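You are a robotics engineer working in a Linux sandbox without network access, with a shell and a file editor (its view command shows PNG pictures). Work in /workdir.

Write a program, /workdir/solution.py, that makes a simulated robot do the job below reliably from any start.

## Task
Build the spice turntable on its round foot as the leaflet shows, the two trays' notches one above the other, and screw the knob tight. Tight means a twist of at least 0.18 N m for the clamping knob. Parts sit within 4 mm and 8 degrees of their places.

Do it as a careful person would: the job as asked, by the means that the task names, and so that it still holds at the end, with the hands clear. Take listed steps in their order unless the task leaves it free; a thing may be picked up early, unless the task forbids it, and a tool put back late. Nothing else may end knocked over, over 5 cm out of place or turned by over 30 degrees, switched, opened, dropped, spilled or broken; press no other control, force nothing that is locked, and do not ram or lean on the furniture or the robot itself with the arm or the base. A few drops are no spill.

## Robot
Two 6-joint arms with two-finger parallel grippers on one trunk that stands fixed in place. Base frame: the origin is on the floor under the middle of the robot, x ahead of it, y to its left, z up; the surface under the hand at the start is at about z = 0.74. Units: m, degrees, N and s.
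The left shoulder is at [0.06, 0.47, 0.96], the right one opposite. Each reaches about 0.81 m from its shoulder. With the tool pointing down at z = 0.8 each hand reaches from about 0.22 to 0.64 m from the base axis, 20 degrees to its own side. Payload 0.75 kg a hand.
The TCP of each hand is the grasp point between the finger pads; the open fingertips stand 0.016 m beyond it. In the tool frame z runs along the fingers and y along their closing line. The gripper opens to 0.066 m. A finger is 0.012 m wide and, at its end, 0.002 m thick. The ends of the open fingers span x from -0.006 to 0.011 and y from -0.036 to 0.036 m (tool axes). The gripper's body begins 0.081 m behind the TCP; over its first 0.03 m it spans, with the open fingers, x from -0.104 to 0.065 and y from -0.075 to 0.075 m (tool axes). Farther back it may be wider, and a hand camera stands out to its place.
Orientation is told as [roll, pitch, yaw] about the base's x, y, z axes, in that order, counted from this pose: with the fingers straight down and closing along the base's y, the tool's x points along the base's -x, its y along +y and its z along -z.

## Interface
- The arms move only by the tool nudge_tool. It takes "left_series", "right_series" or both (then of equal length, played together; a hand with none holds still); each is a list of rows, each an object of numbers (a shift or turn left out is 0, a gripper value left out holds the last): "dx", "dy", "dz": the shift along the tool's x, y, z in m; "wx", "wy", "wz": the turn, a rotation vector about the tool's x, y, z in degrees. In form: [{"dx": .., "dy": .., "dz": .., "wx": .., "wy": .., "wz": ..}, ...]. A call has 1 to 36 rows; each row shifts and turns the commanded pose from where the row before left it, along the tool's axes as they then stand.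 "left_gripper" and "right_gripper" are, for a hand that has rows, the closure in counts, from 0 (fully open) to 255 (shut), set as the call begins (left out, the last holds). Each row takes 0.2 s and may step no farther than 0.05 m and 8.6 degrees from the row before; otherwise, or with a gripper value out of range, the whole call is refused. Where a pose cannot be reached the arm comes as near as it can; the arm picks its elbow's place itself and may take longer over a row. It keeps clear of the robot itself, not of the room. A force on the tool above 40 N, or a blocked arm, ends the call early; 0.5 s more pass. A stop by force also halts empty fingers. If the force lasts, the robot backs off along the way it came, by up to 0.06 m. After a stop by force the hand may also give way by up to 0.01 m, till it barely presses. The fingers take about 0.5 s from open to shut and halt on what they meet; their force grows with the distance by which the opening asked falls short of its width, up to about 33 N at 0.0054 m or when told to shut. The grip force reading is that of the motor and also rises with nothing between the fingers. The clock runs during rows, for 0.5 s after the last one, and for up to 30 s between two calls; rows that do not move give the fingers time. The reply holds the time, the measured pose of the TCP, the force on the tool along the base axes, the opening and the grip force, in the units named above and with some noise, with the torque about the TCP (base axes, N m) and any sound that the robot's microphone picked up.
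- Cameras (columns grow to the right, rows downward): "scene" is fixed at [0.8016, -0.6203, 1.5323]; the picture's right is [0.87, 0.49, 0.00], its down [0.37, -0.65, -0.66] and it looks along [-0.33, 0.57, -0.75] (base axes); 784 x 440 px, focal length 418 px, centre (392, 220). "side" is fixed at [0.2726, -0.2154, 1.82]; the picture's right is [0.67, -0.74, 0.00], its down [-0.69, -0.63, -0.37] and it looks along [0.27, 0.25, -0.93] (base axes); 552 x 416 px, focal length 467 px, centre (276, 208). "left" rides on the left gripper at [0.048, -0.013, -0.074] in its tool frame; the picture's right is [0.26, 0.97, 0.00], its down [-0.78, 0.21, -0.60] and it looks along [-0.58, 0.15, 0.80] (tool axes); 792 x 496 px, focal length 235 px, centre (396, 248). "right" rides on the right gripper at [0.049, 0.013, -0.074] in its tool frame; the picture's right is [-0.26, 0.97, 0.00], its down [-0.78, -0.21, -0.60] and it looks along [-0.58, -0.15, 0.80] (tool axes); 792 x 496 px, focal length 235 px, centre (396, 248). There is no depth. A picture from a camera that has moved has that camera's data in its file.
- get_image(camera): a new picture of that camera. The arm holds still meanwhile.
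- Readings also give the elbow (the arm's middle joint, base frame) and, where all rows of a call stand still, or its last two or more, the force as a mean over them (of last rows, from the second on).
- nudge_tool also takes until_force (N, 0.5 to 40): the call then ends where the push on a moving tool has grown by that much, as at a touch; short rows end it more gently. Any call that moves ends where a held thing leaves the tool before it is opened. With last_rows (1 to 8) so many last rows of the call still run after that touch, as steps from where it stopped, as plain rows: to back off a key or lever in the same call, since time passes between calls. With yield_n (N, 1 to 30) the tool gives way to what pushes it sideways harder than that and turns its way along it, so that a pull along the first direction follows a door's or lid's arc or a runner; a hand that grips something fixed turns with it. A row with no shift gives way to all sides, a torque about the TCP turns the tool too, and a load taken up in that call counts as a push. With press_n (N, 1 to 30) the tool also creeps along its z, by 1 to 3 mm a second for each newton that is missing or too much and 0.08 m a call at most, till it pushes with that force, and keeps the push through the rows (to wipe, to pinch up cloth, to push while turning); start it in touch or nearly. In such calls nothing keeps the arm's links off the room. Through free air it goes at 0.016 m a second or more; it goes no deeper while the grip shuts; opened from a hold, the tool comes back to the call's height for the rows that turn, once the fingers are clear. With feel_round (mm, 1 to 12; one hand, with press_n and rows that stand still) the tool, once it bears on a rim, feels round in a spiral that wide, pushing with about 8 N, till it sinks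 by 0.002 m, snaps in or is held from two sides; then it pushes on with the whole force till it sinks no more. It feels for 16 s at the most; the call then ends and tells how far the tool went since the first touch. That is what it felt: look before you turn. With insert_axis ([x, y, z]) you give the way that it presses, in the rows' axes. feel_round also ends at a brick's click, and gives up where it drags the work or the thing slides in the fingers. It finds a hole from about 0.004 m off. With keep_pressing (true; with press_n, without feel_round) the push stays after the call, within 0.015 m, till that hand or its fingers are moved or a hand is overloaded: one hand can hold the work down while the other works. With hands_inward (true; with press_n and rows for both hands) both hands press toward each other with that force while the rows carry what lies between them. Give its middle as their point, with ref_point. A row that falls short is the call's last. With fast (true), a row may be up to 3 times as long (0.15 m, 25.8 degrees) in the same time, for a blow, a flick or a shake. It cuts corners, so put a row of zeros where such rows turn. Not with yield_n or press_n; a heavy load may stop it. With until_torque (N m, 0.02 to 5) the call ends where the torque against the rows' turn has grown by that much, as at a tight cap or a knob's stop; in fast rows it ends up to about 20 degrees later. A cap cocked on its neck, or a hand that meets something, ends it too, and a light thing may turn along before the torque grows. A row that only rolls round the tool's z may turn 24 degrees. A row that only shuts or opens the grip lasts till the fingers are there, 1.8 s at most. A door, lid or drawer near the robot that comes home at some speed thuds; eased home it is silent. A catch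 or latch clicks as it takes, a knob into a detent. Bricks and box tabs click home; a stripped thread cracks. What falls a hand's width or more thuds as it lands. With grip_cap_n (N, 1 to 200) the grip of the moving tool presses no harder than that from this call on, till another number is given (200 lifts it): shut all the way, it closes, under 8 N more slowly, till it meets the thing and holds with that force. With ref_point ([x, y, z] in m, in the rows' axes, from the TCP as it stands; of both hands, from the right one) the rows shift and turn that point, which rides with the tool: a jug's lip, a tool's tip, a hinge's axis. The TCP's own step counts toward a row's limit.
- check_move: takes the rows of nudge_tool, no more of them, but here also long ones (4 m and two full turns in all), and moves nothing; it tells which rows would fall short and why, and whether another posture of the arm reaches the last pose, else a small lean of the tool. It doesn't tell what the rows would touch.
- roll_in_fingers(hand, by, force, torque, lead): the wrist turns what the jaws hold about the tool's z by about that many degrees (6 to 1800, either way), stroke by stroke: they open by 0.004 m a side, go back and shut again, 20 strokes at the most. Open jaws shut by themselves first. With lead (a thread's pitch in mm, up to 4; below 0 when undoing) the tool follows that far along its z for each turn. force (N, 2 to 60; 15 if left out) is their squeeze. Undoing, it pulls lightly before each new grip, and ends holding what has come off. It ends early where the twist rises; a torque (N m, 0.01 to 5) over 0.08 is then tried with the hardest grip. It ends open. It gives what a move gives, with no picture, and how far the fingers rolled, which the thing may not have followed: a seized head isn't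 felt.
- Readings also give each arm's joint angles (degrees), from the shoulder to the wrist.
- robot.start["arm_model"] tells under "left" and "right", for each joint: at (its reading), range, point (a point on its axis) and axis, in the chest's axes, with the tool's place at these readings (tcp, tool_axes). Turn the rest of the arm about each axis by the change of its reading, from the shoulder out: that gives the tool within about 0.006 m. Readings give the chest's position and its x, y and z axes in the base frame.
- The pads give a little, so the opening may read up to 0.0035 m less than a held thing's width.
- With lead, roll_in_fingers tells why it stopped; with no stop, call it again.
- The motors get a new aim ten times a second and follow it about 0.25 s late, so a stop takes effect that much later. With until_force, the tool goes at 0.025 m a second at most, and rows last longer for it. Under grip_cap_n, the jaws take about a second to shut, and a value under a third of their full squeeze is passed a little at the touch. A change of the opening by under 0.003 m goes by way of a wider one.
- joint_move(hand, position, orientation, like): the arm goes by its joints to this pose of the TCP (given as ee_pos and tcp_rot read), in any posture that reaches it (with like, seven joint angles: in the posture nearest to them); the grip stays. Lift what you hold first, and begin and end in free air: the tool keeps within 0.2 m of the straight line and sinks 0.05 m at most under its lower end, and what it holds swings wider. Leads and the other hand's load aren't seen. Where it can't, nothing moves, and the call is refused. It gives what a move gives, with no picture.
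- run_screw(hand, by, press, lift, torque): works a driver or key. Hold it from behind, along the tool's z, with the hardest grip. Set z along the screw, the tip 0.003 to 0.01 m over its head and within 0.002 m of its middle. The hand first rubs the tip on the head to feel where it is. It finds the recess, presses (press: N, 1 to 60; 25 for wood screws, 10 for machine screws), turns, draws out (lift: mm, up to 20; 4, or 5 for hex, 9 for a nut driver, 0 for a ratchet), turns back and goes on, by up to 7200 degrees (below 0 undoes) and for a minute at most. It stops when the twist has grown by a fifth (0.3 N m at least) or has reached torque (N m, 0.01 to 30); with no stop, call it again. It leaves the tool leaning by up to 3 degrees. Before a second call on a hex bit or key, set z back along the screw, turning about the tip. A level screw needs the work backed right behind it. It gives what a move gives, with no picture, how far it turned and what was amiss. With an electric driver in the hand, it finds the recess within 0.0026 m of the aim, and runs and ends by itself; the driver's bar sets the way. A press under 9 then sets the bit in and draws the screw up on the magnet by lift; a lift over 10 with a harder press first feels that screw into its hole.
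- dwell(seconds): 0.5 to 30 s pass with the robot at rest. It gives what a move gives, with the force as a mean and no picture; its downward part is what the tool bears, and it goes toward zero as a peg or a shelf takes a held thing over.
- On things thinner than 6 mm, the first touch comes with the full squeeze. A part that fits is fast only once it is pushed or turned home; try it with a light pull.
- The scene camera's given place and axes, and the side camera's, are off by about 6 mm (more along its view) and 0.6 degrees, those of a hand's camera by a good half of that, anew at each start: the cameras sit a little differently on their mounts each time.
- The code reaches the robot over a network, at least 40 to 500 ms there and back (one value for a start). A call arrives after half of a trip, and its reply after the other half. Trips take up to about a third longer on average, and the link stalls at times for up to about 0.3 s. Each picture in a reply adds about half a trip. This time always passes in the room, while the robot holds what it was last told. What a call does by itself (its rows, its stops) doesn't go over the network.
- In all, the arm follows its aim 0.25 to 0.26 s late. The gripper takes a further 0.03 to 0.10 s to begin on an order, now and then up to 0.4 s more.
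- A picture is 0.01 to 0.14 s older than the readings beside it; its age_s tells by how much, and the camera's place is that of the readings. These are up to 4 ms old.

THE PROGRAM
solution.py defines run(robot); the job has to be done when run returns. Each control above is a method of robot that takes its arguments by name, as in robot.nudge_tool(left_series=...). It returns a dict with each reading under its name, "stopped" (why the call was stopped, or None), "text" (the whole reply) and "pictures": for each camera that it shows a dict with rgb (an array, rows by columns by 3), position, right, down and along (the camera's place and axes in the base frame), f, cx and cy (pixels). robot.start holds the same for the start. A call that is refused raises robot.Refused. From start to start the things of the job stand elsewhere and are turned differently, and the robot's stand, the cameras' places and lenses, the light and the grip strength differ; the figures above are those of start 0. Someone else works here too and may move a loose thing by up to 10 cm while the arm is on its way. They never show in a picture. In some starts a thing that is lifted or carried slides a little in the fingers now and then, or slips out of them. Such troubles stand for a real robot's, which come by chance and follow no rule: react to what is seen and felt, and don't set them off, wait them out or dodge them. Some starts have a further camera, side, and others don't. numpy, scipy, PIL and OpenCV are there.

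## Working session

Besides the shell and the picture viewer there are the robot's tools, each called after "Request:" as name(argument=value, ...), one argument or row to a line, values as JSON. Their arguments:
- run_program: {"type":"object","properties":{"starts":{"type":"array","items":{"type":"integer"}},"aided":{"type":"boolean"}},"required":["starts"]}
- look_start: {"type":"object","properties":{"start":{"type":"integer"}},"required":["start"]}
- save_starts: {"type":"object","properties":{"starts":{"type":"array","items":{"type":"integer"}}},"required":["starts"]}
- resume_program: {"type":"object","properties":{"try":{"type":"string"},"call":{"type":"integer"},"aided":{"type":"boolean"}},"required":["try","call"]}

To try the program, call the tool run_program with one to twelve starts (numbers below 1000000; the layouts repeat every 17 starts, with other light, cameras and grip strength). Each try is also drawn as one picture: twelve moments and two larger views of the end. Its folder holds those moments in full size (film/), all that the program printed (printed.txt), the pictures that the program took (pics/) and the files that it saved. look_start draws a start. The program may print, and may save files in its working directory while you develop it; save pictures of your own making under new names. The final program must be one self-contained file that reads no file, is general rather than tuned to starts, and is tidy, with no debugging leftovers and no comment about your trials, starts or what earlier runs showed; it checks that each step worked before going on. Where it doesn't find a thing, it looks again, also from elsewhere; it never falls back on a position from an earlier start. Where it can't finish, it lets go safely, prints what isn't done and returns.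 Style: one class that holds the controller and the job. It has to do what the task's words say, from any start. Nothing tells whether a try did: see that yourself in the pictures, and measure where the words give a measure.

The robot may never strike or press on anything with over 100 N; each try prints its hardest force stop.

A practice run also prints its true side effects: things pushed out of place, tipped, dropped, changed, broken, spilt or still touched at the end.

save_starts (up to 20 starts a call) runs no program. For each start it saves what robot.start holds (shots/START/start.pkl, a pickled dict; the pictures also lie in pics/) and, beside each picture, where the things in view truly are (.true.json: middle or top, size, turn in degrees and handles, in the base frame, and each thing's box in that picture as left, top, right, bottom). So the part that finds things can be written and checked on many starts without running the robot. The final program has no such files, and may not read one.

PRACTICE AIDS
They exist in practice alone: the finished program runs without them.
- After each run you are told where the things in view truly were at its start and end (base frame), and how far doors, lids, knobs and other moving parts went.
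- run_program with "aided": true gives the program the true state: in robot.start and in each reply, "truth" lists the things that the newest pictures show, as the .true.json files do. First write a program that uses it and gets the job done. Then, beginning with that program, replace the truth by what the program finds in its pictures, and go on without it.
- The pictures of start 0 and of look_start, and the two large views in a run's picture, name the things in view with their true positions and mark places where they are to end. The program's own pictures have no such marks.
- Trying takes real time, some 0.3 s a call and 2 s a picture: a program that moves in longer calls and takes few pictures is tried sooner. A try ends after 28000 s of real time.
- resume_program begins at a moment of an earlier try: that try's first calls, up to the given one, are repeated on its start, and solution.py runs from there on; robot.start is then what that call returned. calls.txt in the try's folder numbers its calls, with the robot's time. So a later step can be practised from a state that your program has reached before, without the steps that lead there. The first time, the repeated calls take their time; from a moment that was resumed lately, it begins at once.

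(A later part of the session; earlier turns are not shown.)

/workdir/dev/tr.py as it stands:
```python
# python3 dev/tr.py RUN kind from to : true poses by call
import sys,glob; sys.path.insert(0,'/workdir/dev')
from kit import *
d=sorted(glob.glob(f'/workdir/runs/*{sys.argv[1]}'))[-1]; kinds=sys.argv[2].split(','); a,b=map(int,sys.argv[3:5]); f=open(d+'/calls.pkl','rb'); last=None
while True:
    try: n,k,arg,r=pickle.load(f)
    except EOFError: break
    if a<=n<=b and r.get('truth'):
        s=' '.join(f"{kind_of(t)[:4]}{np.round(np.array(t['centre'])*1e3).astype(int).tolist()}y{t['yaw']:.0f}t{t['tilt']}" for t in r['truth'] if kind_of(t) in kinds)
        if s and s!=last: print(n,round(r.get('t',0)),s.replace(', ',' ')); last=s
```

```bash
cd /workdir; cat src/50_motion.py src/60_handling.py
```

```text
    # ------------------------------------------------------------ reaching and keeping clear

    def links_at(self, arm, joints):
        """The true poses of the arm's links at joint readings, with the tool's as the last."""
        links = self.pose(arm.base) @ chain(joint_steps(joints) @ self.errors[[link.slot for link in arm.links]])
        links[..., 5, :, :] = links[..., 5, :, :] @ FLANGE @ self.errors[arm.hand.slot]
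        return links

    def tool_at(self, arm, joints):
        return self.links_at(arm, joints)[..., 5, :, :]

    def solve(self, arm, poses):
        """The joint readings at which the tool is truly at the poses."""
        back = inverse(arm.shoulder)
        joints = wanted = joints_for(back @ poses)
        for _ in range(3):
            joints = joints + wrap(wanted - joints_for(back @ self.tool_at(arm, joints)))
        return joints

    def arm_balls(self, arm, postures, opening, load=None):
        """For each posture, balls that cover the arm and the points of its load."""
        links = self.links_at(arm, postures)
        own = hand_balls(arm.side, round(opening / MM))
        if load is not None:
            own = np.r_[own, np.c_[load, np.zeros(len(load))]]
        centres = np.concatenate([carry(links[:, 5], own[:, :3]), carry(links[:, 1], 0.3 * Z[None]),
                                  carry(links[:, 2], np.linspace(0, FOREARM, 9)[:, None] * X)], 1)
        radii = np.broadcast_to(np.r_[own[:, 3], 0.05, [0.04] * 9], centres.shape[:2])
        return np.dstack([centres, radii])

    def gaps(self, balls, ignore=(), most=0.03):
        """How far each ball is from the walls, the robot's body, the table and the things, counted up to a limit."""
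        x, y, z, radii = np.ascontiguousarray(balls.reshape(-1, 4).T)
        body = np.maximum([np.hypot(x - 0.06, np.abs(y) - 0.47) - 0.06, x - STAND_EDGE - 0.013], [z - 1.08, z - STAND - 3 * MM])
        result = np.minimum(np.min([z - TABLE, *body] + [arm.wall - arm.side * y for arm in self.arms], 0) - radii, most)
        for thing in self.things:
            if thing.known and thing not in ignore:
                pose = self.pose(thing)
                corners, reach = carry(pose, thing.shape.points), radii + most + 5 * MM
                low, high = corners.min(0), corners.max(0)
                near = np.flatnonzero((z - reach < max(high[2], pose[2, 3] + thing.shape.height)) & (x + reach > low[0])
                                      & (x - reach < high[0]) & (y + reach > low[1]) & (y - reach < high[1]))
                if len(near):
                    points = carry(inverse(pose), np.c_[x[near], y[near], z[near]])
                    result[near] = np.minimum(result[near], distance(thing.shape, points) - radii[near])
        return result.reshape(balls.shape[:-1])

    def other(self, arm):
        return self.arms[arm is self.arms[0]]

    def in_hand(self, arm):
        return inverse(self.pose(arm.hand)) @ self.pose(arm.held)

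    def clearance(self, arm, postures):
        """For each posture, how near the arm and its load come to anything else."""
        load = carry(self.in_hand(arm), arm.held.shape.points) if arm.held else None
        balls, other = self.arm_balls(arm, postures, arm.width, load), self.other(arm)
        result = self.gaps(balls, [arm.held]).min(1)
        theirs = self.arm_balls(other, other.joints[None], other.width)[0]
        fingers = np.c_[carry(self.pose(other.hand), np.outer([0, -0.045], Z)), other.width / 2 + np.array([0.015, 0.035])]
        for ball in np.r_[theirs[theirs[:, 3] > 0], fingers]:
            result = np.minimum(result, (norm(balls[..., :3] - ball[:3], axis=2) - balls[..., 3] - ball[3]).min(1))
        return result

    def route(self, arm, goal, margin=0.025):
        """A way through postures to the goal that keeps a margin, except next to its two ends."""
        ends = np.array([arm.joints, goal])
        tools, rooms = self.tool_at(arm, ends), self.clearance(arm, ends)
        stations = [self.tool_at(arm, ends.mean(0)), *tools]
        vias = [shift(up * Z + back * unit((arm.shoulder - tool)[:3, 3] * (1, 1, 0))) @ tool @ shift(-out * Z)
                for tool, up, (back, out) in product(stations, (0, 0.04, 0.09, 0.15, 0.22, 0.3),
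                                                     ((0, 0), (0.07, 0), (0.16, 0), (0.28, 0), (0, 0.06)))]
        vias = self.solve(arm, np.array(vias))
        vias = np.concatenate([vias] + [vias[::5] + np.eye(6)[0] * waist * DEG for waist in (-15, 15)])
        postures = np.r_[ends, vias[np.isfinite(strain(vias))]]
        lengths = norm((postures[:, None] - postures) * (0.5, 0.5, 0.35, 0.15, 0.2, 0.08), axis=2) + 0.03
        checked = set()
        while True:
            _, previous = dijkstra(lengths, indices=1, return_predecessors=True)
            if previous[0] < 0:
                return None
            way = [0]
            while way[-1] != 1:
                way.append(previous[way[-1]])
            for leg in set(zip(way, way[1:])) - checked:
                path = np.linspace(*postures[list(leg)], int(lengths[leg] / 0.015))
                away = norm(self.tool_at(arm, path)[:, None, :3, 3] - tools[:, :3, 3], axis=2)
                tight = self.clearance(arm, path) < np.minimum((rooms - 3 * MM + 0.2 * away).min(1), margin)
                checked.add(leg)
                if tight.any():
                    lengths[leg] = lengths[leg[::-1]] = np.inf
                    for end in (0, -1):
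                        if tight[end]:
                            lengths[leg[end]] = lengths[:, leg[end]] = np.inf
                    break
            else:
                return postures[way]

    # ------------------------------------------------------------ moving

    def send(self, arm, way, **more):
        """One call that leads the command along poses, a row for each step."""
        twists = np.round(to_twist(inverse(way[:-1]) @ way[1:]) / (1, 1, 1, DEG, DEG, DEG), 8)
        rows = [dict(zip(("dx", "dy", "dz", "wx", "wy", "wz"), twist.tolist())) for twist in twists]
        reply = self.robot.nudge_tool(**{arm.name + "_series": rows}, **more)
        arm.command, stop = way[-1], reply["stopped"]
        for each in self.arms:
            self.read_arm(each, reply)
            each.leaning = any(each.name in line and "leant on" in line for line in reply["text"].splitlines())
            if stop and (each is arm or f"({each.name} hand)" in stop):
                self.start_afresh(each)
        if stop:
            raise RuntimeError(f"the {arm.name} arm was {stop}")
        if "out of reach" in reply["text"]:
            self.stay(arm)
            raise RuntimeError(f"the {arm.name} arm has fallen short")

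    @staticmethod
    def start_afresh(arm):
        """Notes that the robot's command has become the measured pose."""
        arm.trend, arm.bias, arm.command = np.zeros(6), np.zeros(6), tool_pose(arm.joints)

    def stay(self, arm, flip=False):
        """Makes the measured pose the command, with the wrist as it is or flipped over."""
        position, orientation, angles = (arm.reply[arm.name + key] for key in ("_ee_pos", "_tcp_rot", "_joint angles"))
        if flip:
            angles = [*angles[:4], wrap(angles[4] + 180, 360), -angles[5], wrap(angles[6] + 180, 360)]
        reply = self.robot.joint_move(hand=arm.name, position=position, orientation=orientation, like=angles)
        self.start_afresh(arm)
        self.read_arm(arm, reply)

    def rise(self, arm):
        self.glide(arm, shift(max(1.05 - self.pose(arm.hand)[2, 3], 0) * Z) @ self.pose(arm.hand))

    def play(self, arm, poses):
        """Leads the command through poses. An arm that comes to lean on something goes back the way it came."""
        for first in range(0, len(poses), 36):
            way, free = np.r_[[arm.command], poses[first:first + 36]], not arm.leaning
            self.send(arm, way)
            if arm.leaning and free:
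                arm.wall = max(arm.wall - 0.03, 0.57)
                self.send(arm, way[::-1])
                raise RuntimeError(f"the {arm.name} arm has met something")
        if arm.held and arm.width < arm.least_width:
            raise RuntimeError(f"the {arm.held.kind} has slipped out")

    def drive(self, arm, path, free=True):
        """Runs through postures, a row each, with the command leading by the joints' lag.

        In free air, what is left of the error teaches the bias.
        """
        trends, arm.push = [], np.zeros(3)
        for last, joints in zip([arm.joints, *path], path):
            arm.trend = np.clip(arm.trend + (joints - last) / (0.06 * DEG), -1, 1)
            trends.append(arm.trend)
        poses = np.r_[[arm.command], self.command_for(arm, np.array(path), np.array(trends))]
        cuts = (effort_of(poses) / 1.3).astype(int)
        self.play(arm, np.concatenate([between(a, b, n + 2)[1:] for a, b, n in zip(poses, poses[1:], cuts)]))
        if free:
            wanted, reached = tool_pose(np.array([path[-1], arm.joints]))
            error = np.r_[(wanted - reached)[:3, 3], to_twist(wanted @ inverse(reached))[3:]]
            most, scatter = doubt(15, 15, 2, 2), doubt(1, 1, 0.3, 0.3)
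            arm.bias = arm.bias + 0.8 * np.clip(error, -most, most) - 0.4 * np.clip(error, -scatter, scatter)

    @staticmethod
    def command_for(arm, joints, trend):
        pose = tool_pose(joints + lag(joints, trend))
        pose[..., :3, :3] = turn(arm.bias[3:])[:3, :3] @ pose[..., :3, :3]
        return shift(arm.bias[:3]) @ pose

    def relax(self, arm):
        """Takes all lead out of the command, so that the arm neither pushes nor creeps."""
        arm.trend = np.zeros(6)
        self.drive(arm, [arm.joints], free=False)

    def roll(self, arm, angle):
        count = int(abs(angle) / (22 * DEG)) + 1
        self.play(arm, arm.command @ turn(Z, np.linspace(0, angle, count + 1)[1:]))

    @staticmethod
    def check_reach(arm, postures):
        low, high = np.minimum(JOINT_LOW - 5 * DEG, arm.joints - DEG), np.maximum(JOINT_HIGH + 5 * DEG, arm.joints + DEG)
        if np.any((postures < low) | (postures > high)):
            raise RuntimeError(f"the {arm.name} arm does not reach")

    def travel(self, arm, goal):
        """Goes to a posture by a clear way, easing in and out."""
        self.check_reach(arm, goal)
        if arm.reply[arm.name + "_joint angles"][5] < 0:
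            with suppress(RuntimeError):
                self.rise(arm)
            self.stay(arm, flip=arm.reply[arm.name + "_joint angles"][5] < 0)
        way = self.route(arm, goal)
        way = self.route(arm, goal, 0.012) if way is None else way
        if way is None:
            raise RuntimeError(f"the {arm.name} arm has no clear way")
        path = np.concatenate([np.linspace(a, b, 30) for a, b in zip(way, way[1:])])
        effort = np.r_[0, np.cumsum(effort_of(tool_pose(path)))]
        count = int(effort[-1]) + 4
        pace = np.minimum(np.minimum(np.arange(count) + 0.7, count - 0.5 - np.arange(count)), 3)
        marks = np.cumsum(pace) / pace.sum() * effort[-1]
        self.drive(arm, np.stack([np.interp(marks, effort, joint) for joint in path.T], 1))

    def glide(self, arm, pose, step=0.012, free=True):
        """Goes straight to a pose, by about so long a step a row."""
        twist = to_twist(inverse(self.pose(arm.hand)) @ pose)
        count = int(max(norm(twist[:3]) / step, norm(twist[3:]) / (4 * DEG))) + 2
        path = self.solve(arm, between(self.pose(arm.hand), pose, count))
        path = path[1:] + arm.joints - path[0]
        self.check_reach(arm, path)
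        self.drive(arm, path, free)

    def settle(self, arm, pose, point=np.zeros(3), within=0.7 * MM, tries=6):
        """Corrects the tool till a point that rides on it is where the pose puts it."""
        bias, last, stalled = arm.bias, np.ones(3), 0
        for attempt in range(tries + 1):
            miss = (carry(self.pose(arm.hand), point) - carry(pose, point)) * (1, 1, 0.5)
            if norm(miss) < within and norm(to_twist(inverse(pose) @ self.pose(arm.hand))[3:]) < 1.2 * DEG:
                return True
            held_back = norm(np.maximum(miss, (-np.inf, -np.inf, 0)))
            stalled, last = (stalled + held_back) * (held_back > max(2.2 * MM, 3 * norm(miss - last))), miss
            if stalled > 6 * MM:
                arm.bias = bias
                raise RuntimeError(f"the {arm.name} hand has met something")
            if attempt < tries:
                self.glide(arm, pose)
        return False

    def grip(self, arm, opening):
        counts = int(np.clip(round(255 * (1 - opening / OPEN)), 0, 255))
        self.send(arm, np.array([arm.command] * 2), **{arm.name + "_gripper": counts})

    # ------------------------------------------------------------ planning a transfer

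    def room(self, arm, poses, opening, thing):
        """How near the empty hand, at each of the poses, comes to anything but the thing."""
        postures = self.solve(arm, poses.reshape(-1, 4, 4))
        return self.gaps(self.arm_balls(arm, postures, opening), [thing], 0.015).min(1).reshape(poses.shape[:-2])

    def ways_to_take(self, arm, thing, opening, most_lean=np.pi, spare=False):
        """The grasps by which an arm can take a thing, or the one it has, and their costs. New ones are preferred."""
        if arm.held is thing:
            return inverse(self.in_hand(arm))[None], np.zeros(1)
        grasps, costs = grasps_of(thing.kind, arm.side, spare)
        for tried in thing.tried:
            costs = costs + 0.6 * np.exp(-4 * norm((grasps - tried)[:, :3, :3], axis=(1, 2)) ** 2)
        approach = self.pose(thing) @ grasps @ shift(np.outer([0, -0.015, -0.04], Z))[:, None]
        costs = costs + strain(self.solve(arm, approach)).mean(0)
        usable = np.isfinite(costs) & (np.abs(grasps[:, 2, 2]) > np.cos(most_lean))
        if arm.held or self.other(arm).held is thing or not usable.any():
            return None
        costs[usable] += self.crowding(self.room(arm, approach[:, usable], opening, thing).min(0))
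        usable &= np.isfinite(costs)
        return (grasps[usable], costs[usable]) if usable.any() else None

    def plan_transfer(self, thing, goals, goal_costs=0.0, entry=0.0, drop=0.0, limit=np.inf, arms=None):
        """The easiest arm, grasp and goal for setting a thing down from an entry height, or None.

        The thing may be let go above its goal by up to the drop, where it slides the rest of the way.
        """
        best, opening = None, min(PARTS[thing.kind].width * MM + 0.009, OPEN)
        heights = np.unique(np.r_[np.arange(0, drop + MM, 0.01), np.linspace(drop, entry + 0.015, 3)])
        letting_go = heights <= drop + MM
        for arm in sorted(arms or self.arms, key=lambda arm: -arm.side * self.pose(thing)[1, 3]):
            ways = self.ways_to_take(arm, thing, opening)
            if ways is None:
                continue
            grasps, costs = ways
            totals, tools = costs[:, None] + goal_costs + np.zeros(len(goals)), goals @ grasps[:, None]
< truncated lines 270-312 >
...f close_on(self, plan, spare=False):
        """Goes to a thing by sight and shuts the fingers on it."""
        arm, thing = plan.arm, plan.thing
        width = (SPARE_GRIPS if spare else PARTS)[thing.kind].width * MM
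        widest = width * (np.sqrt(2) if thing.kind == "pole" else 1)
        opening = self.best_opening(arm, self.pose(thing) @ plan.grasp, widest)
        if self.other(arm).held is not thing:
            self.make_way(self.other(arm), self.pose(thing)[:3, 3])
        self.grip(arm, max(opening, 0.045))
        self.travel(arm, self.posture_near(arm, self.pose(thing) @ plan.grasp @ shift(-0.04 * Z)))
        for back in (0.03, 0):
            if not self.sees(arm, thing):
                thing.misses += 3
                raise RuntimeError(f"the {thing.kind} is not where it was")
            if not back and opening < 0.045:
                self.grip(arm, opening)
            self.settle(arm, self.pose(thing) @ plan.grasp @ shift(-0.03 * Z), PINCH, 1.5 * MM, 3)
        self.settle(arm, self.pose(thing) @ plan.grasp, PINCH, 0.9 * MM, 4)
        if spare:
            self.glide(arm, shift(-3 * MM * Z) @ self.pose(thing) @ plan.grasp, free=False)
        self.grip(arm, 0)
        if not width - 4 * MM < arm.width < widest + 1.6 * MM:
            self.grip(arm, opening)
            thing.misses += 3
            raise RuntimeError(f"the fingers missed the {thing.kind}")

    def take_hold(self, plan, spare=False):
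        arm, thing = plan.arm, plan.thing
        thing.tried.append(plan.grasp)
        self.close_on(plan, spare)
        arm.held, arm.least_width = thing, 0.7 * arm.width - 0.6 * MM
        # The square pole may have turned its flats to the fingers as they shut.
        skew = wrap(np.arctan2(*plan.grasp[1::-1, 1]), np.pi / 2) * (thing.kind == "pole" and arm.width < 0.0173)
        self.fade(arm.pinch, 0, GRIP_PLAY)
        self.assume(thing, arm.pinch, self.pose(thing) @ turn(Z, skew), doubt(0.3, 0.1, 0.1, 0.1))

    def pick(self, plan, spare=False):
        if plan.arm.held is not plan.thing:
            self.take_hold(plan, spare)
            if not self.lift(plan.arm):
                raise RuntimeError(f"the {plan.thing.kind} is not seen in the hand")

    def lift(self, arm):
        """Raises the load clear of what it stands on or is threaded on. Tells whether it then shows in the hand."""
        bottom, height = carry(self.pose(arm.hand), self.lowest_point(arm)), 0.03
        for thing in self.built("foot", "bearing", "pole"):
            top = carry(self.pose(thing), thing.shape.height * Z)
            if norm((top - bottom)[:2]) < 0.025:
                height = max(height, top[2] + 0.012 - bottom[2])
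        inward = unit((arm.shoulder - self.pose(arm.hand))[:3, 3] * (1, 1, 0))
        tools = shift(height * Z + np.outer([0, 0.008, 0.02], inward)) @ self.pose(arm.hand)
        self.glide(arm, tools[np.argmin(np.minimum(strain(self.solve(arm, tools)), 9) + [0, 0.4, 0.8])], 0.008)
        return self.sees(arm, arm.held)

    def make_way(self, arm, spot):
        """Takes an idle hand to where it watches the stack, or farther off if the work is at a spot near there."""
        postures = [self.overhead(arm)]
        for foot, (x, y, z) in product(self.built("foot"), ((0.08, 0.24, 0.31), (0, 0.23, 0.29), (0.09, 0.21, 0.22), (0, 0.23, 0.22))):
            place = self.pose(foot)[:3, 3] + (x, y * arm.side, z)
            if (place - spot)[1] * arm.side > 0.19:
                heading = turn(Z, np.arctan2(-y * arm.side, -x))
                postures.append(self.solve(arm, shift(place) @ heading @ turn(Y, -30 * DEG) @ POINTING_DOWN))
        postures = np.array(postures[::-1])
        usable = np.isfinite(strain(postures)) & (self.clearance(arm, postures) > 0.027)
        posture = postures[usable.argmax() if usable.any() else -1]
        if np.abs(posture - arm.joints).max() > 4 * DEG:
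            self.travel(arm, posture)
        self.open_wide(arm)

    def open_wide(self, arm):
        if not arm.held and arm.width < 0.06:
            self.grip(arm, OPEN)

    def posture_near(self, arm, tool):
        """A posture a little above and behind a pose, as far off as the arm reaches well."""
        inward = unit((arm.shoulder - tool)[:3, 3] * (1, 1, 0))
        poses = np.array([shift(up * Z + back * inward) @ tool for up, back in ((0.03, 0.01), (0.02, 0.025), (0.01, 0.01), (0, 0))])
        postures = self.solve(arm, poses)
        return postures[np.argmin(strain(postures) + 0.5 * np.arange(4) + 4 * self.crowding(self.clearance(arm, postures) / 2))]

    def tool_for(self, arm, pose):
        """Where the tool has to be for its load to be at a pose."""
        return pose @ inverse(self.in_hand(arm))

    def line_up(self, arm, anchor, place, within):
        """Brings the load to a place given in the anchor's axes, by sight."""
        for attempt in range(4):
            # Without a tray, little shows how the stack is turned.
            views = self.watch(afresh=attempt == 0 and not self.built("tray"))
            if not self.shows([arm.held], views) or not self.shows(self.built(*PARTS), views):
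                raise RuntimeError(f"the {arm.held.kind} is not seen over the stack")
            tool, point = self.tool_for(arm, self.pose(anchor) @ place), self.lowest_point(arm)
            near = norm(carry(tool - self.pose(arm.hand), point)) < 6 * MM
            if self.settle(arm, tool, point, within if near else 2 * within) and near:
                return

    def let_go(self, arm, anchor, pose, deviations):
        self.assume(arm.held, anchor, pose, deviations)
        arm.held = None
        self.back_off(arm)

    def back_off(self, arm):
        self.grip(arm, self.best_opening(arm, self.pose(arm.hand), arm.width + MM))
        way = self.pose(arm.hand) @ shift(np.outer([-0.035, -0.027, -0.02, -0.012, 0], Z))
        self.glide(arm, way[np.isfinite(strain(self.solve(arm, way))).argmax()])

    def plan_aside(self, thing):
        """The easiest way to stand a part upright on a bare spot of the table within easy reach, or None."""
        spots = np.array(list(product((0.28, 0.31, 0.34), np.outer((-1, 1), np.arange(0.23, 0.5, 0.03)).flat, [TABLE])))
        rooms = np.min([distance(other.shape, carry(inverse(self.pose(other)), spots + 0.01 * Z))
                        for other in self.things if other.known and other is not thing], 0) - thing.shape.breadth
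        costs = 3 * self.crowding(rooms / 6) + np.abs(np.abs(spots[:, 1]) - 0.25 - thing.shape.height) * 3
        best = np.concatenate([np.argsort(costs + 99 * (spots[:, 1] * side < 0))[:3] for side in (1, -1)])
        goals = np.concatenate(shift(spots[best])[:, None] @ turn(Z, np.arange(12) * 30 * DEG))
        if PARTS[thing.kind].flips:
            goals = np.r_[goals, goals @ alike(thing.kind)[-1]]
        return self.plan_transfer(thing, goals, np.resize(np.repeat(costs[best], 12), len(goals)))

    def put_aside(self, plan):
        arm, thing = plan.arm, plan.thing
        self.pick(plan)
        self.travel(arm, self.posture_near(arm, self.tool_for(arm, shift(0.015 * Z) @ plan.goal)))
        self.sees(arm, thing)
        self.settle(arm, self.tool_for(arm, shift(0.008 * Z) @ plan.goal), self.lowest_point(arm), 2 * MM, 3)
        self.guide(arm, (plan.goal, -3 * Z, 5))
        self.relax(arm)
        pose = shift((self.pose(thing) - plan.goal)[:3, 3] * (1, 1, 0)) @ plan.goal
        self.let_go(arm, None, pose, TABLE_PLAY)
        thing.misses += 3 * (not self.sees(arm, thing))

    def plan_clearing(self, thing):
        """The easiest way to put a part's nearest neighbour aside, or None."""
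        others = [other for other in self.all_of(*SMALL[1:]) if other.known and not other.built and other is not thing]
        gaps = [norm((self.pose(other) - self.pose(thing))[:2, 3]) for other in others]
        return self.plan_aside(others[np.argmin(gaps)]) if min(gaps, default=1) < 0.12 else None

    def plan_hand_over(self, thing):
        return cheapest(self.plan_meeting(arm, thing) for arm in self.arms if thing.kind in SPARE_GRIPS)

    def plan_meeting(self, giver, thing):
        """The easiest two grasps and meeting place for passing a fallen part to the other hand, or None."""
        taker, widths = self.other(giver), [grips[thing.kind].width for grips in (SPARE_GRIPS, PARTS)]
        ways = [self.ways_to_take(giver, thing, (widths[0] + 9) * MM, spare=True), grasps_of(thing.kind, taker.side, False)]
        if ways[0] is None:
            return None
        places = shift(self.random.uniform((0.35, -0.12, 0.88), (0.55, 0.12, 1.1), (2500, 3)))
        places = places @ turn(Rotation.random(len(places), self.random).as_rotvec())
        sides = []
        for arm, width, (grasps, costs), count in zip((giver, taker), widths, ways, (16, 48)):
            best = np.argsort(costs + self.random.uniform(0, 0.7, len(costs)))[:count]
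            strains = strain(joints_for(inverse(arm.shoulder) @ places @ grasps[best, None]))
            balls = hand_balls(arm.side, width + 16)
            sides.append(Record(arm=arm, opening=(width + 16) * MM, grasps=grasps[best], costs=costs[best, None] + 2 * strains,
                                centres=carry(grasps[best], balls[:, :3]), radii=balls[:, 3] * 1.5))
        give, take = sides
        apart = [[np.min(norm(mine[:, None] - theirs, axis=2) - give.radii[:, None] - take.radii)
                  for theirs in take.centres] for mine in give.centres]
        costs = give.costs[:, None] + take.costs + self.crowding(np.array(apart) - 7 * MM)[..., None] + 3 * places[:, 2, 3]
        for *grasps, place in zip(*np.unravel_index(np.argsort(costs, axis=None)[:3000:5], costs.shape)):
            give.grasp, take.grasp = give.grasps[grasps[0]], take.grasps[grasps[1]]
            tools = [places[place] @ side.grasp @ shift(np.outer([0, -0.05], Z)) for side in sides]
            if all(self.room(side.arm, tool, side.opening, thing).min() > 0.014
                   and strain(self.solve(side.arm, tool)).max() < 1.2 for side, tool in zip(sides, tools)):
                give.thing = take.thing = thing
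                return Record(cost=costs[(*grasps, place)], give=give, take=take, place=places[place])
        return None

    def hand_over(self, plan):
        """Takes up a fallen part and passes it to the other hand the right way up."""
        giver = plan.give.arm
        self.pick(plan.give, spare=True)
        self.travel(plan.take.arm, self.overhead(plan.take.arm))
        self.travel(giver, self.solve(giver, self.tool_for(giver, plan.place)))
        self.relax(giver)
        self.take_hold(plan.take)
        giver.held = None
        self.back_off(giver)
        self.make_way(giver, plan.place[:3, 3])
        self.sees(plan.take.arm, plan.take.thing)

    def plan_nudge(self, thing):
        """The easiest stroke of shut fingers that gets a part into the open, or None.

        They push it from behind or draw it by its top; a tray is drawn by its rim.
        """
        pose, plans, tray = self.pose(thing), [], thing.kind == "tray"
        points = carry(pose, thing.shape.points)
        middle = np.minimum(points.mean(0), points.min(0) + (1, 1, 0.007))
        top = np.r_[middle[:2], points[:, 2].max() - 3 * MM]
        arms = [] if any(arm.held for arm in self.arms) else self.arms
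        for arm, heading, lean, on_top in product(arms, range(0, 360, 20), range(-40, 61, 20), range(2 - tray)):
            way, ahead = carry(turn(Z, heading * DEG), X), (middle - arm.shoulder[:3, 3]) * (1, 1, 0)
            steps, gain = np.outer(np.linspace(0, 0.08, 9), way), way @ unit((0.36, 0.25 * arm.side, middle[2]) - middle)
            if tray:
                start = carry(pose, 0.075 * way @ pose[:3, :3] * (1, 1, 0) + 0.012 * Z)
            else:
                start = top if on_top else middle + (np.min((points - middle) @ way) - 0.018) * way
            if norm(ahead + 0.05 * way) > max(0.55, norm(ahead) - 0.02) or on_top and gain < 0:
                continue
            tools = shift(steps) @ self.over(arm, start) @ turn(Y, -lean * DEG) @ shift(-PINCH - 4 * MM * Z)
            cost = strain(self.solve(arm, tools)).max() + self.random.uniform(0, 1) + 1.5 * on_top - 2 * gain
            if np.isfinite(cost) and self.room(arm, tools, 0, None).min() < 0:
                raised = shift((3 + 5 * on_top) * MM * Z) @ tools
                swept = np.concatenate(points + steps[2:7, None] + 3 * MM * Z)
                cost += self.crowding(min(self.room(arm, raised, 0, thing).min(), on_top or self.room(arm, raised[0], 0, None)))
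                cost += 60 * np.mean(self.gaps(np.pad(swept, ((0, 0), (0, 1))), [thing]) < 0)
                plans.append(Record(cost=cost, arm=arm, thing=thing, ends=inverse(pose) @ tools[[0, -1]]))
        return cheapest(plans)

    def nudge(self, plan):
        arm, thing = plan.arm, plan.thing
        self.make_way(self.other(arm), self.pose(thing)[:3, 3])
        self.travel(arm, self.posture_near(arm, shift(0.04 * Z) @ self.pose(thing) @ plan.ends[0]))
        if self.sees(arm, thing):
            start, end = self.pose(thing) @ plan.ends
            stroke = (end - start)[:3, 3] * (1, 1, 0)
            self.grip(arm, 0)
            self.settle(arm, shift(0.025 * Z) @ start, PINCH, 1.5 * MM, 3)
            self.glide(arm, start, free=False)
            self.glide(arm, shift(stroke) @ start, 5 * MM, free=False)
            self.glide(arm, shift(0.04 * Z - 0.1 * stroke) @ self.pose(arm.hand))
        self.forget(thing)

    def drag(self, arm, goal):
        """Slides the load over the table, the command leading by as much as it takes to move it."""
        start, lead = self.pose(arm.held), np.zeros(3)
        way = (goal - start)[:3, 3]
        for pose in [*between(start, goal, int(norm(way) / 0.015) + 2)[1:], goal]:
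            self.guide(arm, (shift(lead) @ pose, 5 * unit(way) + 3 * Z, 4))
            lead += 0.4 * np.clip((pose - self.pose(arm.held))[:3, 3], -0.02, 0.02) * (1, 1, 0)
        self.relax(arm)

    def lowest_point(self, arm):
        """The middle of the load's lower end, in the tool's axes."""
        return carry(self.in_hand(arm), arm.held.shape.height * Z * (tilt_of(self.pose(arm.held)) > np.pi / 2))

    def guide(self, arm, *stages):
        """Leads the load through stages in touch with the work. Each is a pose, a push and a number of rows."""
        tools, pushes = [self.pose(arm.hand)], [arm.push]
        for pose, push, rows in stages:
            tools.extend(between(tools[-1], self.tool_for(arm, pose), rows + 1)[1:])
            pushes.extend(np.linspace(pushes[-1], push, rows + 1)[1:])
        path = self.solve(arm, np.array(tools))
        path += arm.joints - path[0]
        self.check_reach(arm, path)
        self.drive(arm, (path + give(path, self.lowest_point(arm), np.array(pushes)))[1:], free=False)
        arm.push = pushes[-1]
```

```bash
cd /workdir; W=200 ./l 040_start71 424 552 | cut -c1-200 | head -120
```

```text
[424] move l 4 by [0 0 30] err [-0.3 -0.2 -0.5] 0.3 F [1.4 -0.4 -3] w 46.4
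[425] look left 3 
[425] fit support 77 [78] [0.3 1.2 -1.3 -0 -0.3 -1.9]
[425] # lifted support True e12t1 T 1
[426] ## TEST DROP support [0.37 -0.01 0.99]
 !! 427 nudge_tool None ['heard: thud']
[429] ### TROUBLE the support has slipped out ['install', 'insert', 'thread', 'bring_over', 'bring_over', 'travel', 'drive', 'drive', 'play', 'play']
[430] push l 1 by [-0 0 0] err [0.9 0.5 -2] 0.5 F [1.9 -3.5 0.9] w 0.0
[431] push r 1 by [0 0 0] err [0.7 0.1 0] 0.2 F [0.3 -0.5 0.3] w 65.8
[432] move r 15 by [-39.7 194.9 -26.6] err [0.7 -2.6 -0.6] 0.4 F [-0.3 -3.2 0.5] w 65.8
[434] move r 17 by [131.8 -48.6 0.2] err [-0.4 0.1 0.1] 0.3 F [-2.4 -2.6 0.2] w 65.8
[437] ## study 1111 supp:MISSING
[438] move l 15 by [113.9 128 22.5] err [1 0.5 2.6] 0.6 F [-0.1 0 -0.2] w 0.0
[441] move l 9 by [-171.5 -1.7 -5.6] err [2.9 2.5 -3.1] 0.8 F [2.9 -2.5 0.8] w 66.0
[443] move l 15 by [237.1 247.5 3.1] err [-0.1 -2.6 0.2] 0.6 F [-3 0.7 0.2] w 66.0
[445] move l 11 by [-209.9 32.6 -0.2] err [0.7 -0.6 -0.8] 0.1 F [2 -1.2 1] w 66.0
[447] move r 18 by [80.8 1.5 113.2] err [0.1 -0.1 1.1] 0.4 F [-3.3 -3.4 -1.4] w 65.8
[449] move r 9 by [-170.1 0.1 -1.1] err [0.9 -0.5 1.1] 0.4 F [2 3.3 1] w 65.8
[451] move r 15 by [239.1 -249.5 -1.1] err [-0.3 1.9 -2.3] 0.7 F [-3 0.1 -0.6] w 65.8
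[453] move r 11 by [-209.7 -31.9 2.3] err [1.4 1.2 -0.8] 0.5 F [2 1 1.4] w 65.8
[456] ## study 11111111111111 supp:MISSING
[457] move r 29 by [-146.9 -74 -51.6] err [0.3 0.6 -2.3] 0.4 F [2.2 0.4 -0.4] w 65.8
[459] move r 4 by [-0.6 -1.4 1.8] err [1 -0.1 -0.2] 0.2 F [-1.2 0.4 -0.4] w 65.8
[461] move r 10 by [12.2 31.6 6.5] err [0.7 -0.4 0.3] 0.5 F [1 1 0.1] w 65.8
[463] move r 4 by [-0.7 0.3 -0.3] err [0.5 -0.1 0.3] 0.3 F [2.1 0.9 -1.2] w 65.8
[465] move r 23 by [18.8 353 -51] err [-0.6 -4.1 1.5] 0.6 F [-0.9 -3.5 0.4] w 65.8
[467] move r 21 by [78.1 -40.3 -1.5] err [0.9 2.3 1.9] 0.4 F [-0.5 0.1 0.4] w 65.8
[469] move r 28 by [257.1 -139.3 -67.5] err [-2.8 1.1 1] 0.6 F [-2.7 -1.3 0] w 65.8
[471] move r 21 by [28.8 -86.6 -1] err [-1.5 0.9 -1.3] 0.3 F [3.2 0.7 -0.7] w 65.8
[474] ## study 111111111111110000111111 supp:MISSING
[476] move r 40 by [-392.9 -106.3 122.5] err [2.9 0.4 -2.5] 0.7 F [2.7 1.2 -1] w 65.8
[478] move r 4 by [-2.6 -0.8 2.2] err [0.3 0 -0.3] 0.3 F [1.7 0.1 -0.9] w 65.8
[480] move r 30 by [46.8 444.7 -40.5] err [3.2 -3.9 4] 0.6 F [-0.5 0 1.2] w 65.8
[482] move r 31 by [140 -37.4 -10.2] err [-1 0 0.5] 0.6 F [-2.9 -1.9 0.8] w 65.8
[485] move r 40 by [-174.8 -384.8 41.5] err [-1.4 2.6 -2.4] 1.0 F [1.1 1 0.2] w 65.8
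[487] move r 4 by [1.4 -2.6 2.4] err [-0.4 0.8 -2.1] 0.2 F [-1.6 -0.5 -0.7] w 65.8
[489] move r 17 by [351 172.3 -114.1] err [-3.4 1.2 1.1] 0.7 F [-3.7 -2.3 -0.7] w 65.8
[491] move r 21 by [29.5 -86.6 -1.1] err [-2.1 1.2 -0.1] 0.3 F [2.3 0.2 -1.4] w 65.8
[494] ## study 1111111111111100001111110011001111 supp:MISSING
[495] move l 14 by [143.6 -277.3 0.1] err [0.4 3.3 1.8] 0.4 F [-3 3 -1.1] w 66.0
[497] move l 9 by [-170.4 -3.3 -1.8] err [0 0.5 -0.6] 0.4 F [2.1 -3.8 1.4] w 66.0
[499] move l 15 by [240 249.5 0.6] err [-2 -2.7 -0.3] 0.6 F [-3.1 0.3 -1.3] w 66.0
[501] move l 11 by [-208 32.7 0.3] err [0.3 0.3 -1] 0.3 F [3.5 0.8 0.7] w 66.0
[503] move r 14 by [-103.9 236.1 157.3] err [1.4 -1.6 1.5] 0.3 F [1.4 1.2 -0.8] w 65.8
[505] move r 9 by [-171.4 1.6 -1.5] err [2.7 -1.4 0.9] 0.6 F [3.1 3.8 0.8] w 65.8
[507] move r 15 by [237.3 -248.6 -0.9] err [-1.8 2.8 -2.8] 0.7 F [-4.2 -1.2 -1.5] w 65.8
[509] move r 11 by [-208.2 -32.8 2.8] err [0.6 -0.1 -0.2] 0.5 F [2.4 0.6 -0.1] w 65.8
[512] ## study 11111111111111000011111100110011111111111111 supp:MISSING
[513] move r 28 by [-146.9 -58.9 -40.9] err [0.9 1.2 -0.6] 0.4 F [2.8 -0.5 0.4] w 65.8
[515] move r 4 by [-1.2 -1.5 0] err [-0.2 0.7 -0.1] 0.4 F [2.4 -0.2 -0.4] w 65.8
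[517] move r 9 by [16.1 14.8 -5.2] err [0.6 -0.8 -0.5] 0.3 F [1.4 1.3 1] w 65.8
[519] move r 4 by [-0.6 0.8 0.5] err [0.3 -0.5 0] 0.2 F [1.2 0.5 -0.3] w 65.8
[521] move r 18 by [368.2 168.5 -115.3] err [-2.3 0.2 2.2] 0.6 F [-3.9 -2.1 0.8] w 65.8
[523] move r 21 by [26.8 -86.1 -2.2] err [-1.8 1.1 -1.4] 0.3 F [4.9 1.5 0.7] w 65.8
[525] move r 25 by [-360.6 343 80.3] err [3.7 -5.1 2.3] 0.8 F [-0.3 1 1.7] w 65.8
[527] move r 32 by [139.5 -35.8 -8.5] err [-0.5 0.6 -0.1] 0.3 F [-0.8 0.1 1.1] w 65.8
[530] ## study 111111111111110000111111001100111111111111110000111111 supp:MISSING
[532] move r 46 by [-188.2 -408.9 49.4] err [0.4 3.9 -1.1] 0.8 F [2.1 0.6 -0.3] w 65.8
[534] move r 4 by [-0.6 -3.5 1.7] err [0.2 1.1 -0.9] 0.5 F [0.4 0.6 -0.1] w 65.8
[536] move r 9 by [13.3 21.1 -0.3] err [-0.3 -0.1 -0.8] 0.3 F [1.3 1.9 0.2] w 65.8
[538] move r 4 by [0.3 0.1 0.8] err [-0.3 -0 -0.3] 0.3 F [-1.5 -1.2 -1.1] w 65.8
[540] move r 22 by [35.1 428.5 -42.4] err [2.4 -4.6 3.8] 0.7 F [-1.3 -4.1 -0.9] w 65.8
[542] move r 31 by [140.8 -36.6 -9.9] err [-1.6 1.3 -0.2] 0.6 F [-3.8 -4.1 -0.5] w 65.8
[545] move r 39 by [-164.3 -383.5 -44.7] err [-1 3.3 -1.9] 0.6 F [1.2 1.4 -0.1] w 65.8
[547] move r 4 by [1 -3.3 1.9] err [-0.6 1 -1.3] 0.2 F [1.7 1 -0.8] w 65.8
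[550] ## study 1111111111111100001111110011001111111111111100001111110000110011 supp:MISSING
[550] ### TROUBLE a support is not found ['install', 'located']
[551] push l 1 by [-0 0 0] err [0 0 0] 0.1 F [-1.1 1 -0.5] w 66.0
[552] push r 1 by [-0 0 -0] err [-0.3 -0.3 0.3] 0.1 F [0.5 -0.7 -0.3] w 65.8
```

```bash
cd /workdir; sed -n 30,85p src/60_handling.py; cat src/35_tables.py; ls runs/040_start71* | head -30; ls runs/040_start71*/o04[23]*
```

```text
        heights = np.unique(np.r_[np.arange(0, drop + MM, 0.01), np.linspace(drop, entry + 0.015, 3)])
        letting_go = heights <= drop + MM
        for arm in sorted(arms or self.arms, key=lambda arm: -arm.side * self.pose(thing)[1, 3]):
            ways = self.ways_to_take(arm, thing, opening)
            if ways is None:
                continue
            grasps, costs = ways
            totals, tools = costs[:, None] + goal_costs + np.zeros(len(goals)), goals @ grasps[:, None]
            if thing.kind == "foot":
                totals += self.sliding_costs(arm, thing, goals, grasps)
            ends = inverse(arm.shoulder) @ shift(np.outer(heights[[0, -1]], Z))[:, None, None] @ tools
            hopes = totals + strain(joints_for(ends)).mean(0)
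            order = np.argsort(hopes, axis=None)[:1600]
            for first in range(0, len(order), 40):
                grasp, goal = np.unravel_index(order[first:first + 40], totals.shape)
                if hopes[grasp[0], goal[0]] + 0.3 >= limit:
                    break
                way = shift(np.outer(heights, Z))[:, None] @ tools[grasp, goal]
                rooms = np.minimum.accumulate(self.room(arm, way, opening, thing)[::-1])[::-1]
                leaving = way[letting_go] @ shift(np.outer([-0.015, -0.035], Z))[:, None, None]
                rooms = np.minimum(rooms[letting_go], self.room(arm, leaving, opening, thing).min(0))
                cost = (totals[grasp, goal] + strain(self.solve(arm, way)).max(0)
                        + self.crowding(rooms) + heights[letting_go, None] / 0.025)
                level, k = np.unravel_index(cost.argmin(), cost.shape)
                if cost[level, k] < limit:
                    limit = cost[level, k]
                    best = Record(cost=limit, arm=arm, thing=thing, grasp=grasps[grasp[k]],
                                  goal=goals[goal[k]], drop=heights[level])
        return best

    def sliding_costs(self, arm, thing, goals, grasps):
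        """What sliding a thing adds for each grasp and goal. It is best pushed by the flat of a finger."""
        tools = np.array([between(self.pose(thing), goal, 10) for goal in goals]) @ grasps[:, None, None]
        postures = joints_for(inverse(arm.shoulder) @ tools)
        flat = tools[:, :, -1, :3, 1] @ unit((goals[0] - self.pose(thing))[:3, 3])
        return 4 * (1 - flat ** 2) + strain(postures).max(2) + (2 * np.abs(np.diff(postures, axis=2)).max((2, 3))) ** 2

    @staticmethod
    def crowding(rooms):
        return np.where(rooms > 1.2 * MM, 1.5 * np.exp(-np.abs(rooms) / (4 * MM)), np.inf)

    # ------------------------------------------------------------ taking up and setting down

    def best_opening(self, arm, tool, width):
        """The opening that leaves the fingers most room round a thing of some width."""
        openings = np.minimum(width + np.array([0.022, 0.016, 0.012, 0.009, 0.006]), OPEN)
        postures = self.solve(arm, tool @ shift(np.outer([0, -0.015], Z)))
        rooms = [self.gaps(self.arm_balls(arm, postures, opening)).min() for opening in openings]
        return openings[np.argmax(np.minimum(rooms, 6 * MM) + 0.03 * openings)]

    def close_on(self, plan, spare=False):
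        """Goes to a thing by sight and shuts the fingers on it."""
        arm, thing = plan.arm, plan.thing
        width = (SPARE_GRIPS if spare else PARTS)[thing.kind].width * MM
        widest = width * (np.sqrt(2) if thing.kind == "pole" else 1)
        opening = self.best_opening(arm, self.pose(thing) @ plan.grasp, widest)
# ---------------------------------------------------------------- ways to hold the parts

HAND_WOBBLE = doubt(0.5, 0.5, 0.12, 0.15)
GRIP_PLAY = np.array([1 * MM, 0.4 * MM, 1 * MM, 1.2 * DEG, 2.5 * DEG, 1.5 * DEG])
POLE_PLAY, SEAT_PLAY, TABLE_PLAY = doubt(0.2, 0.1, 0.7, 3), doubt(0.3, 0.6, 0.6, 1.5), doubt(3, 0.3, 0.3, 3)
TIGHT_TWIST, FIRM_TWIST = 0.22, 0.27
SURE_MATCH, GOOD_MATCH, FAIR_MATCH = 0.7, 0.58, 0.45
PINCH = np.array([3 * MM, 0, 11 * MM])
POINTING_DOWN = turn(Y, np.pi)

INVENTORY = {"right board": 1, "left board": 1, "leaflet": 1, "tray": 2, "foot": 1, "divider": 4,
             "pole": 1, "support": 2, "tube": 1, "bearing": 1, "collar": 1, "knob": 1}
FURNITURE, LARGE, SMALL = list(INVENTORY)[:3], list(INVENTORY)[3:5], list(INVENTORY)[5:]

# Width between the fingers and heights of the grip (mm), its headings and best lean (degrees),
# how often the part repeats round its axis, and whether it may go in upside down.
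PARTS = {
    "foot": Record(width=58, heights=[31], headings=range(0, 360, 15), lean=20, repeats=24, flips=False),
    "bearing": Record(width=44, heights=[13], headings=range(0, 360, 15), lean=15, repeats=24, flips=True),
    "pole": Record(width=16, heights=[125, 160, 200, 95], headings=range(0, 360, 10), lean=35, repeats=4, flips=False),
    "support": Record(width=48, heights=[20], headings=range(5, 360, 10), lean=30, repeats=4, flips=False),
    "tray": Record(width=34, heights=[14, 19], headings=range(0, 360, 5), lean=30, repeats=1, flips=False),
    "divider": Record(width=5, heights=[22], headings=(0, 180), lean=25, repeats=2, flips=True),
    "tube": Record(width=29, heights=[48, 32], headings=range(5, 360, 10), lean=30, repeats=4, flips=True),
    "collar": Record(width=32, heights=[10, 13], headings=range(5, 360, 10), lean=25, repeats=4, flips=True),
    "knob": Record(width=41, heights=[13, 18], headings=range(0, 360, 15), lean=0, repeats=24, flips=False),
}
# Grips for parts that lie flat or upside down, with the poses in the part's axes that they are counted from.
SPARE_GRIPS = {
    "divider": Record(width=38, heights=[4.5, 5.5], headings=(0, 180), lean=15,
                      frames=np.concatenate(shift([[(x, 0, 0.019)] for x in (-0.029, 0.029)]) @ turn(X, [np.pi / 2, -np.pi / 2]))),
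    "support": Record(width=48, heights=[-17], headings=range(5, 360, 10), lean=15, frames=turn(X, [np.pi])),
    "knob": Record(width=41, heights=[-14], headings=range(0, 360, 15), lean=15, frames=turn(X, [np.pi])),
}

POLE_SEAT, KNOB_HOME = shift(0.0214 * Z), 0.2163
# The leaflet's steps after the foot: the part, what carries it, its seat there, how far above the
# seat it first meets the work, and how far it may slide down by itself.
STEPS = [Record(name=name, kind=name.split()[-1], anchor=anchor, seat=seat, entry=entry * MM, drop=drop * MM)
         for name, anchor, seat, entry, drop in (
    ("bearing", "foot", shift(0.04 * Z), 6, 0),
    ("pole", "foot", POLE_SEAT, 35, 0),
    ("lower support", "pole", shift(0.0403 * Z), 190, 40),
    ("lower tray", "pole", shift(0.0663 * Z), 164, 40),
    ("first divider", "tray", turn(Z, 90 * DEG) @ shift((0.0605, 0, 0.0035)), 24, 0),
    ("second divider", "tray", turn(Z, 180 * DEG) @ shift((0.0605, 0, 0.0035)), 24, 0),
    ("tube", "pole", shift(0.0903 * Z), 140, 40),
    ("upper support", "pole", shift(0.1503 * Z), 80, 20),
    ("upper tray", "pole", shift(0.1763 * Z), 54, 20),
    ("third divider", "tray", turn(Z, 90 * DEG) @ shift((0.0605, 0, 0.0035)), 24, 0),
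    ("fourth divider", "tray", turn(Z, 180 * DEG) @ shift((0.0605, 0, 0.0035)), 24, 0),
    ("collar", "pole", shift(0.2003 * Z), 30, 10),
    ("knob", "pole", shift(0.2255 * Z), 5, 0))]
# Places for the foot where both hands reach the top of the pole from straight above.
SITES = shift([(0.305, y, TABLE) for y in (-0.03, 0.03, -0.06, 0.06)])


def cheapest(plans):
    return min((plan for plan in plans if plan and np.isfinite(plan.cost)), key=lambda plan: plan.cost, default=None)


def alike(kind):
    """The poses, in a part's own axes, in which it looks and fits the same."""
    part = PARTS[kind]
    poses = turn(Z, np.arange(part.repeats) * 2 * np.pi / part.repeats)
    return np.r_[poses, poses @ shift(shape_of(kind).height * Z) @ turn(X, np.pi)] if part.flips else poses


@lru_cache(None)
def grasps_of(kind, side, spare):
    """The tool's poses on a part that touch it with the pads alone, and their costs."""
    part, shape = (SPARE_GRIPS if spare else PARTS)[kind], shape_of(kind)
    frames = (part.frames if spare else alike(kind)[::part.repeats])[:, None]
    leans = [*range(-60, -20, 15), -20, -10, *range(0, 81, 5)]
    rank, heading, lean = np.array(list(product(range(len(part.heights)), part.headings, leans))).T
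    poses = (shift(np.outer(np.take(part.heights, rank), Z * MM)) @ turn(Z, heading * DEG) @ turn(Y, -lean * DEG)
             @ POINTING_DOWN @ shift(-PINCH))
    costs = 0.3 * rank + np.minimum(((lean - part.lean) / 22) ** 2, 1 + np.abs(lean - part.lean) / 30)
    # The square pole is best held by its flats, but its edges will do.
    skew = wrap(heading, 90) * (kind == "pole")
    squared, costs, fits = turn(Z, -skew * DEG) @ poses, costs + np.minimum(np.abs(skew) / 15, 1.5), True
    for extra, back, least in ((0, 0, -0.6), (5, 0, 1), (5, 12, 1), (5, 25, 1)):
        balls = hand_balls(side, part.width + extra)
        points = carry(frames[0] @ squared @ shift(-back * MM * Z), balls[:, :3])
        gaps = distance(shape, points.reshape(-1, 3)).reshape(len(poses), -1) - balls[:, 3]
        fits &= gaps.min(1) > least * MM
    return np.concatenate(frames @ poses[fits]), np.tile(costs[fits], len(frames))


calls.pkl
calls.txt
ck156.pkl
ck185.pkl
ck218.pkl
ck249.pkl
ck279.pkl
ck317.pkl
ck386.pkl
ck415.pkl
ck6.pkl
core_used.txt
film
film.png
o0058.jpg
o0061.jpg
o0066.jpg
o0068.jpg
o0074.jpg
o0078.jpg
o0081.jpg
o0094.jpg
o0096.jpg
o0106.jpg
o0108.jpg
o0114.jpg
o0117.jpg
o0120.jpg
o0154.jpg
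o0160.jpg
runs/040_start71/o0421.jpg
runs/040_start71/o0425.jpg
```

```bash
cd /workdir; W=780 ./m 040_start71 433 435 440 442 2>&1 | tail -2; python3 dev/tr.py 040_start71 support 424 445 | tail -12
```

```text
cv2.error: OpenCV(4.12.0) /io/opencv/modules/imgproc/src/resize.cpp:4208: error: (-215:Assertion failed) !ssize.empty() in function 'resize'

424 691 supp[609 207 795]y10t1
426 695 supp[358 -3 1004]y-50t1
427 696 supp[364 1 867]y-51t0
442 0 supp[364 1 867]y-51t0 supp[298 -29 815]y-64t0
444 0 supp[364 1 867]y-51t0
```

```bash
cd /workdir; ls runs/040_start71/pics | grep -E 'png' | awk -F_ '$1+0>=430 && $1+0<=470' | tr '\n' ' '; ls runs/040_start71/pics | wc -l; cat dev/refind.py | head -60
```

```text
433_left.png 435_left.png 436_right.png 440_left.png 441_right.png 446_left.png 447_right.png 450_left.png 451_right.png 454_left.png 457_left.png 461_left.png 470_right.png 428
# python3 dev/refind.py RUN kind first last : search for one part in the given calls' views
import sys; sys.path.insert(0,'/workdir/dev')
from rp import *
class D(Off):
    def try_out(s,t,pose,dev,views,need):
        q=super().try_out(t,pose,dev,views,need)
        if s.verbose: print(' ',t.kind,carry(pose,t.shape.middle),round(tilt_of(pose)/DEG),'->',round(tilt_of(s.pose(t))/DEG),round(q,2),t.known,np.ravel(likeness(views,t.kind,pose[None],MM)))
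        return q
def refind(d,kind,first,last,verbose=False):
    d+='/'; ck=max(m for m in (int(f.split('ck')[-1][:-4]) for f in glob.glob(rundir(d)+'/ck*')) if m<=first)
    b=load(d,ck,None,D); b.verbose=verbose; T=[t for c in b.robot.c[first:last+12] for t in c[3].get('truth') or [] if kind_of(t)==kind]
    th=max((t for t in b.all_of(kind) if not t.built),key=lambda t:min(norm(carry(b.pose(t),t.shape.middle)-u['centre']) for u in T))
    b.forget(th); th.dropped=True; V=views_of(b,first,last); TurntableBuilder.study(b,[th],V)
    print(d,kind,first,last,harness.err(T,kind,b.pose(th))+' T%d'%(tilt_of(b.pose(th))/DEG) if th.known else 'MISSING'); return b,V
if __name__=='__main__': refind(sys.argv[1],sys.argv[2],int(sys.argv[3]),int(sys.argv[4]),len(sys.argv)>5)
```

```bash
cd /workdir; export OMP_NUM_THREADS=1; cat dev/rp.py | head -70; grep -n get_image runs/040_start71/calls.txt | awk '$1+0>=428 && $1+0<=475' | cut -c1-80 | head -30; ls runs/040_start71/pics | tail -5
```

```text
# offline replay from a checkpoint: b=load('033_start22',374,stop)
import sys; sys.path.insert(0,'/workdir/dev')
from kit import *
import harness
class Off(harness.Dev):
    def say(s,*a):
        if s.loud: print(f'[{s.robot.i}]',*a)
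    def take_in(s,v): return TurntableBuilder.take_in(s,v)
    def note_done(s,name):
        if s.skip: s.skip-=1
def load(d,n,stop,cls=Off):
    b=cls.__new__(cls); b.__dict__.update(pickle.load(open(rundir(d)+f'/ck{n}.pkl','rb'))); r=b.robot=Replay(d,stop); r.i=n; r.truth=None; b.skip=b.ndone; hook(b)
    for t in b.things: t.__dict__.setdefault('tried',[])
    for a in b.arms: a.__dict__.setdefault('reply',next(c[3] for c in r.c[:n][::-1] if c[1]=='nudge_tool'))
    return b
def views_of(b,first,last):
    r=b.robot; out=[]; r.stop=None
    for n in range(first,last+1):
        c=r.c[n-1]
        if c[1]=='get_image': r.i=n-1; out.append(b.keep(b.take_view(c[2]['camera'])))
        else:
            for a in b.arms: b.read_arm(a,c[3])
    return out
def upto(d,n,cls=Off,**k):
    ck=max(m for m in (int(f.split('ck')[-1][:-4]) for f in glob.glob(rundir(d)+'/ck*')) if m<=n)
    b=load(d,ck,n,cls); b.__dict__.update(k); b.draw=lambda v:None
    try: b.run()
    except KeyboardInterrupt: pass
    return b
433:433 703.9 s get_image
435:435 708.6 s get_image
436:436 708.8 s get_image
437:437 708.9 s get_image
440:440 722.4 s get_image
442:442 725.0 s get_image
444:444 729.0 s get_image
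446:446 732.0 s get_image
448:448 736.5 s get_image
450:450 739.2 s get_image
452:452 743.0 s get_image
454:454 746.0 s get_image
455:455 746.2 s get_image
456:456 746.4 s get_image
458:458 768.8 s get_image
460:460 770.4 s get_image
462:462 773.3 s get_image
464:464 774.9 s get_image
466:466 780.5 s get_image
468:468 785.5 s get_image
470:470 792.0 s get_image
472:472 797.0 s get_image
473:473 797.1 s get_image
474:474 797.3 s get_image
590_right.png
591_scene.json
591_scene.png
592_side.json
592_side.png
```

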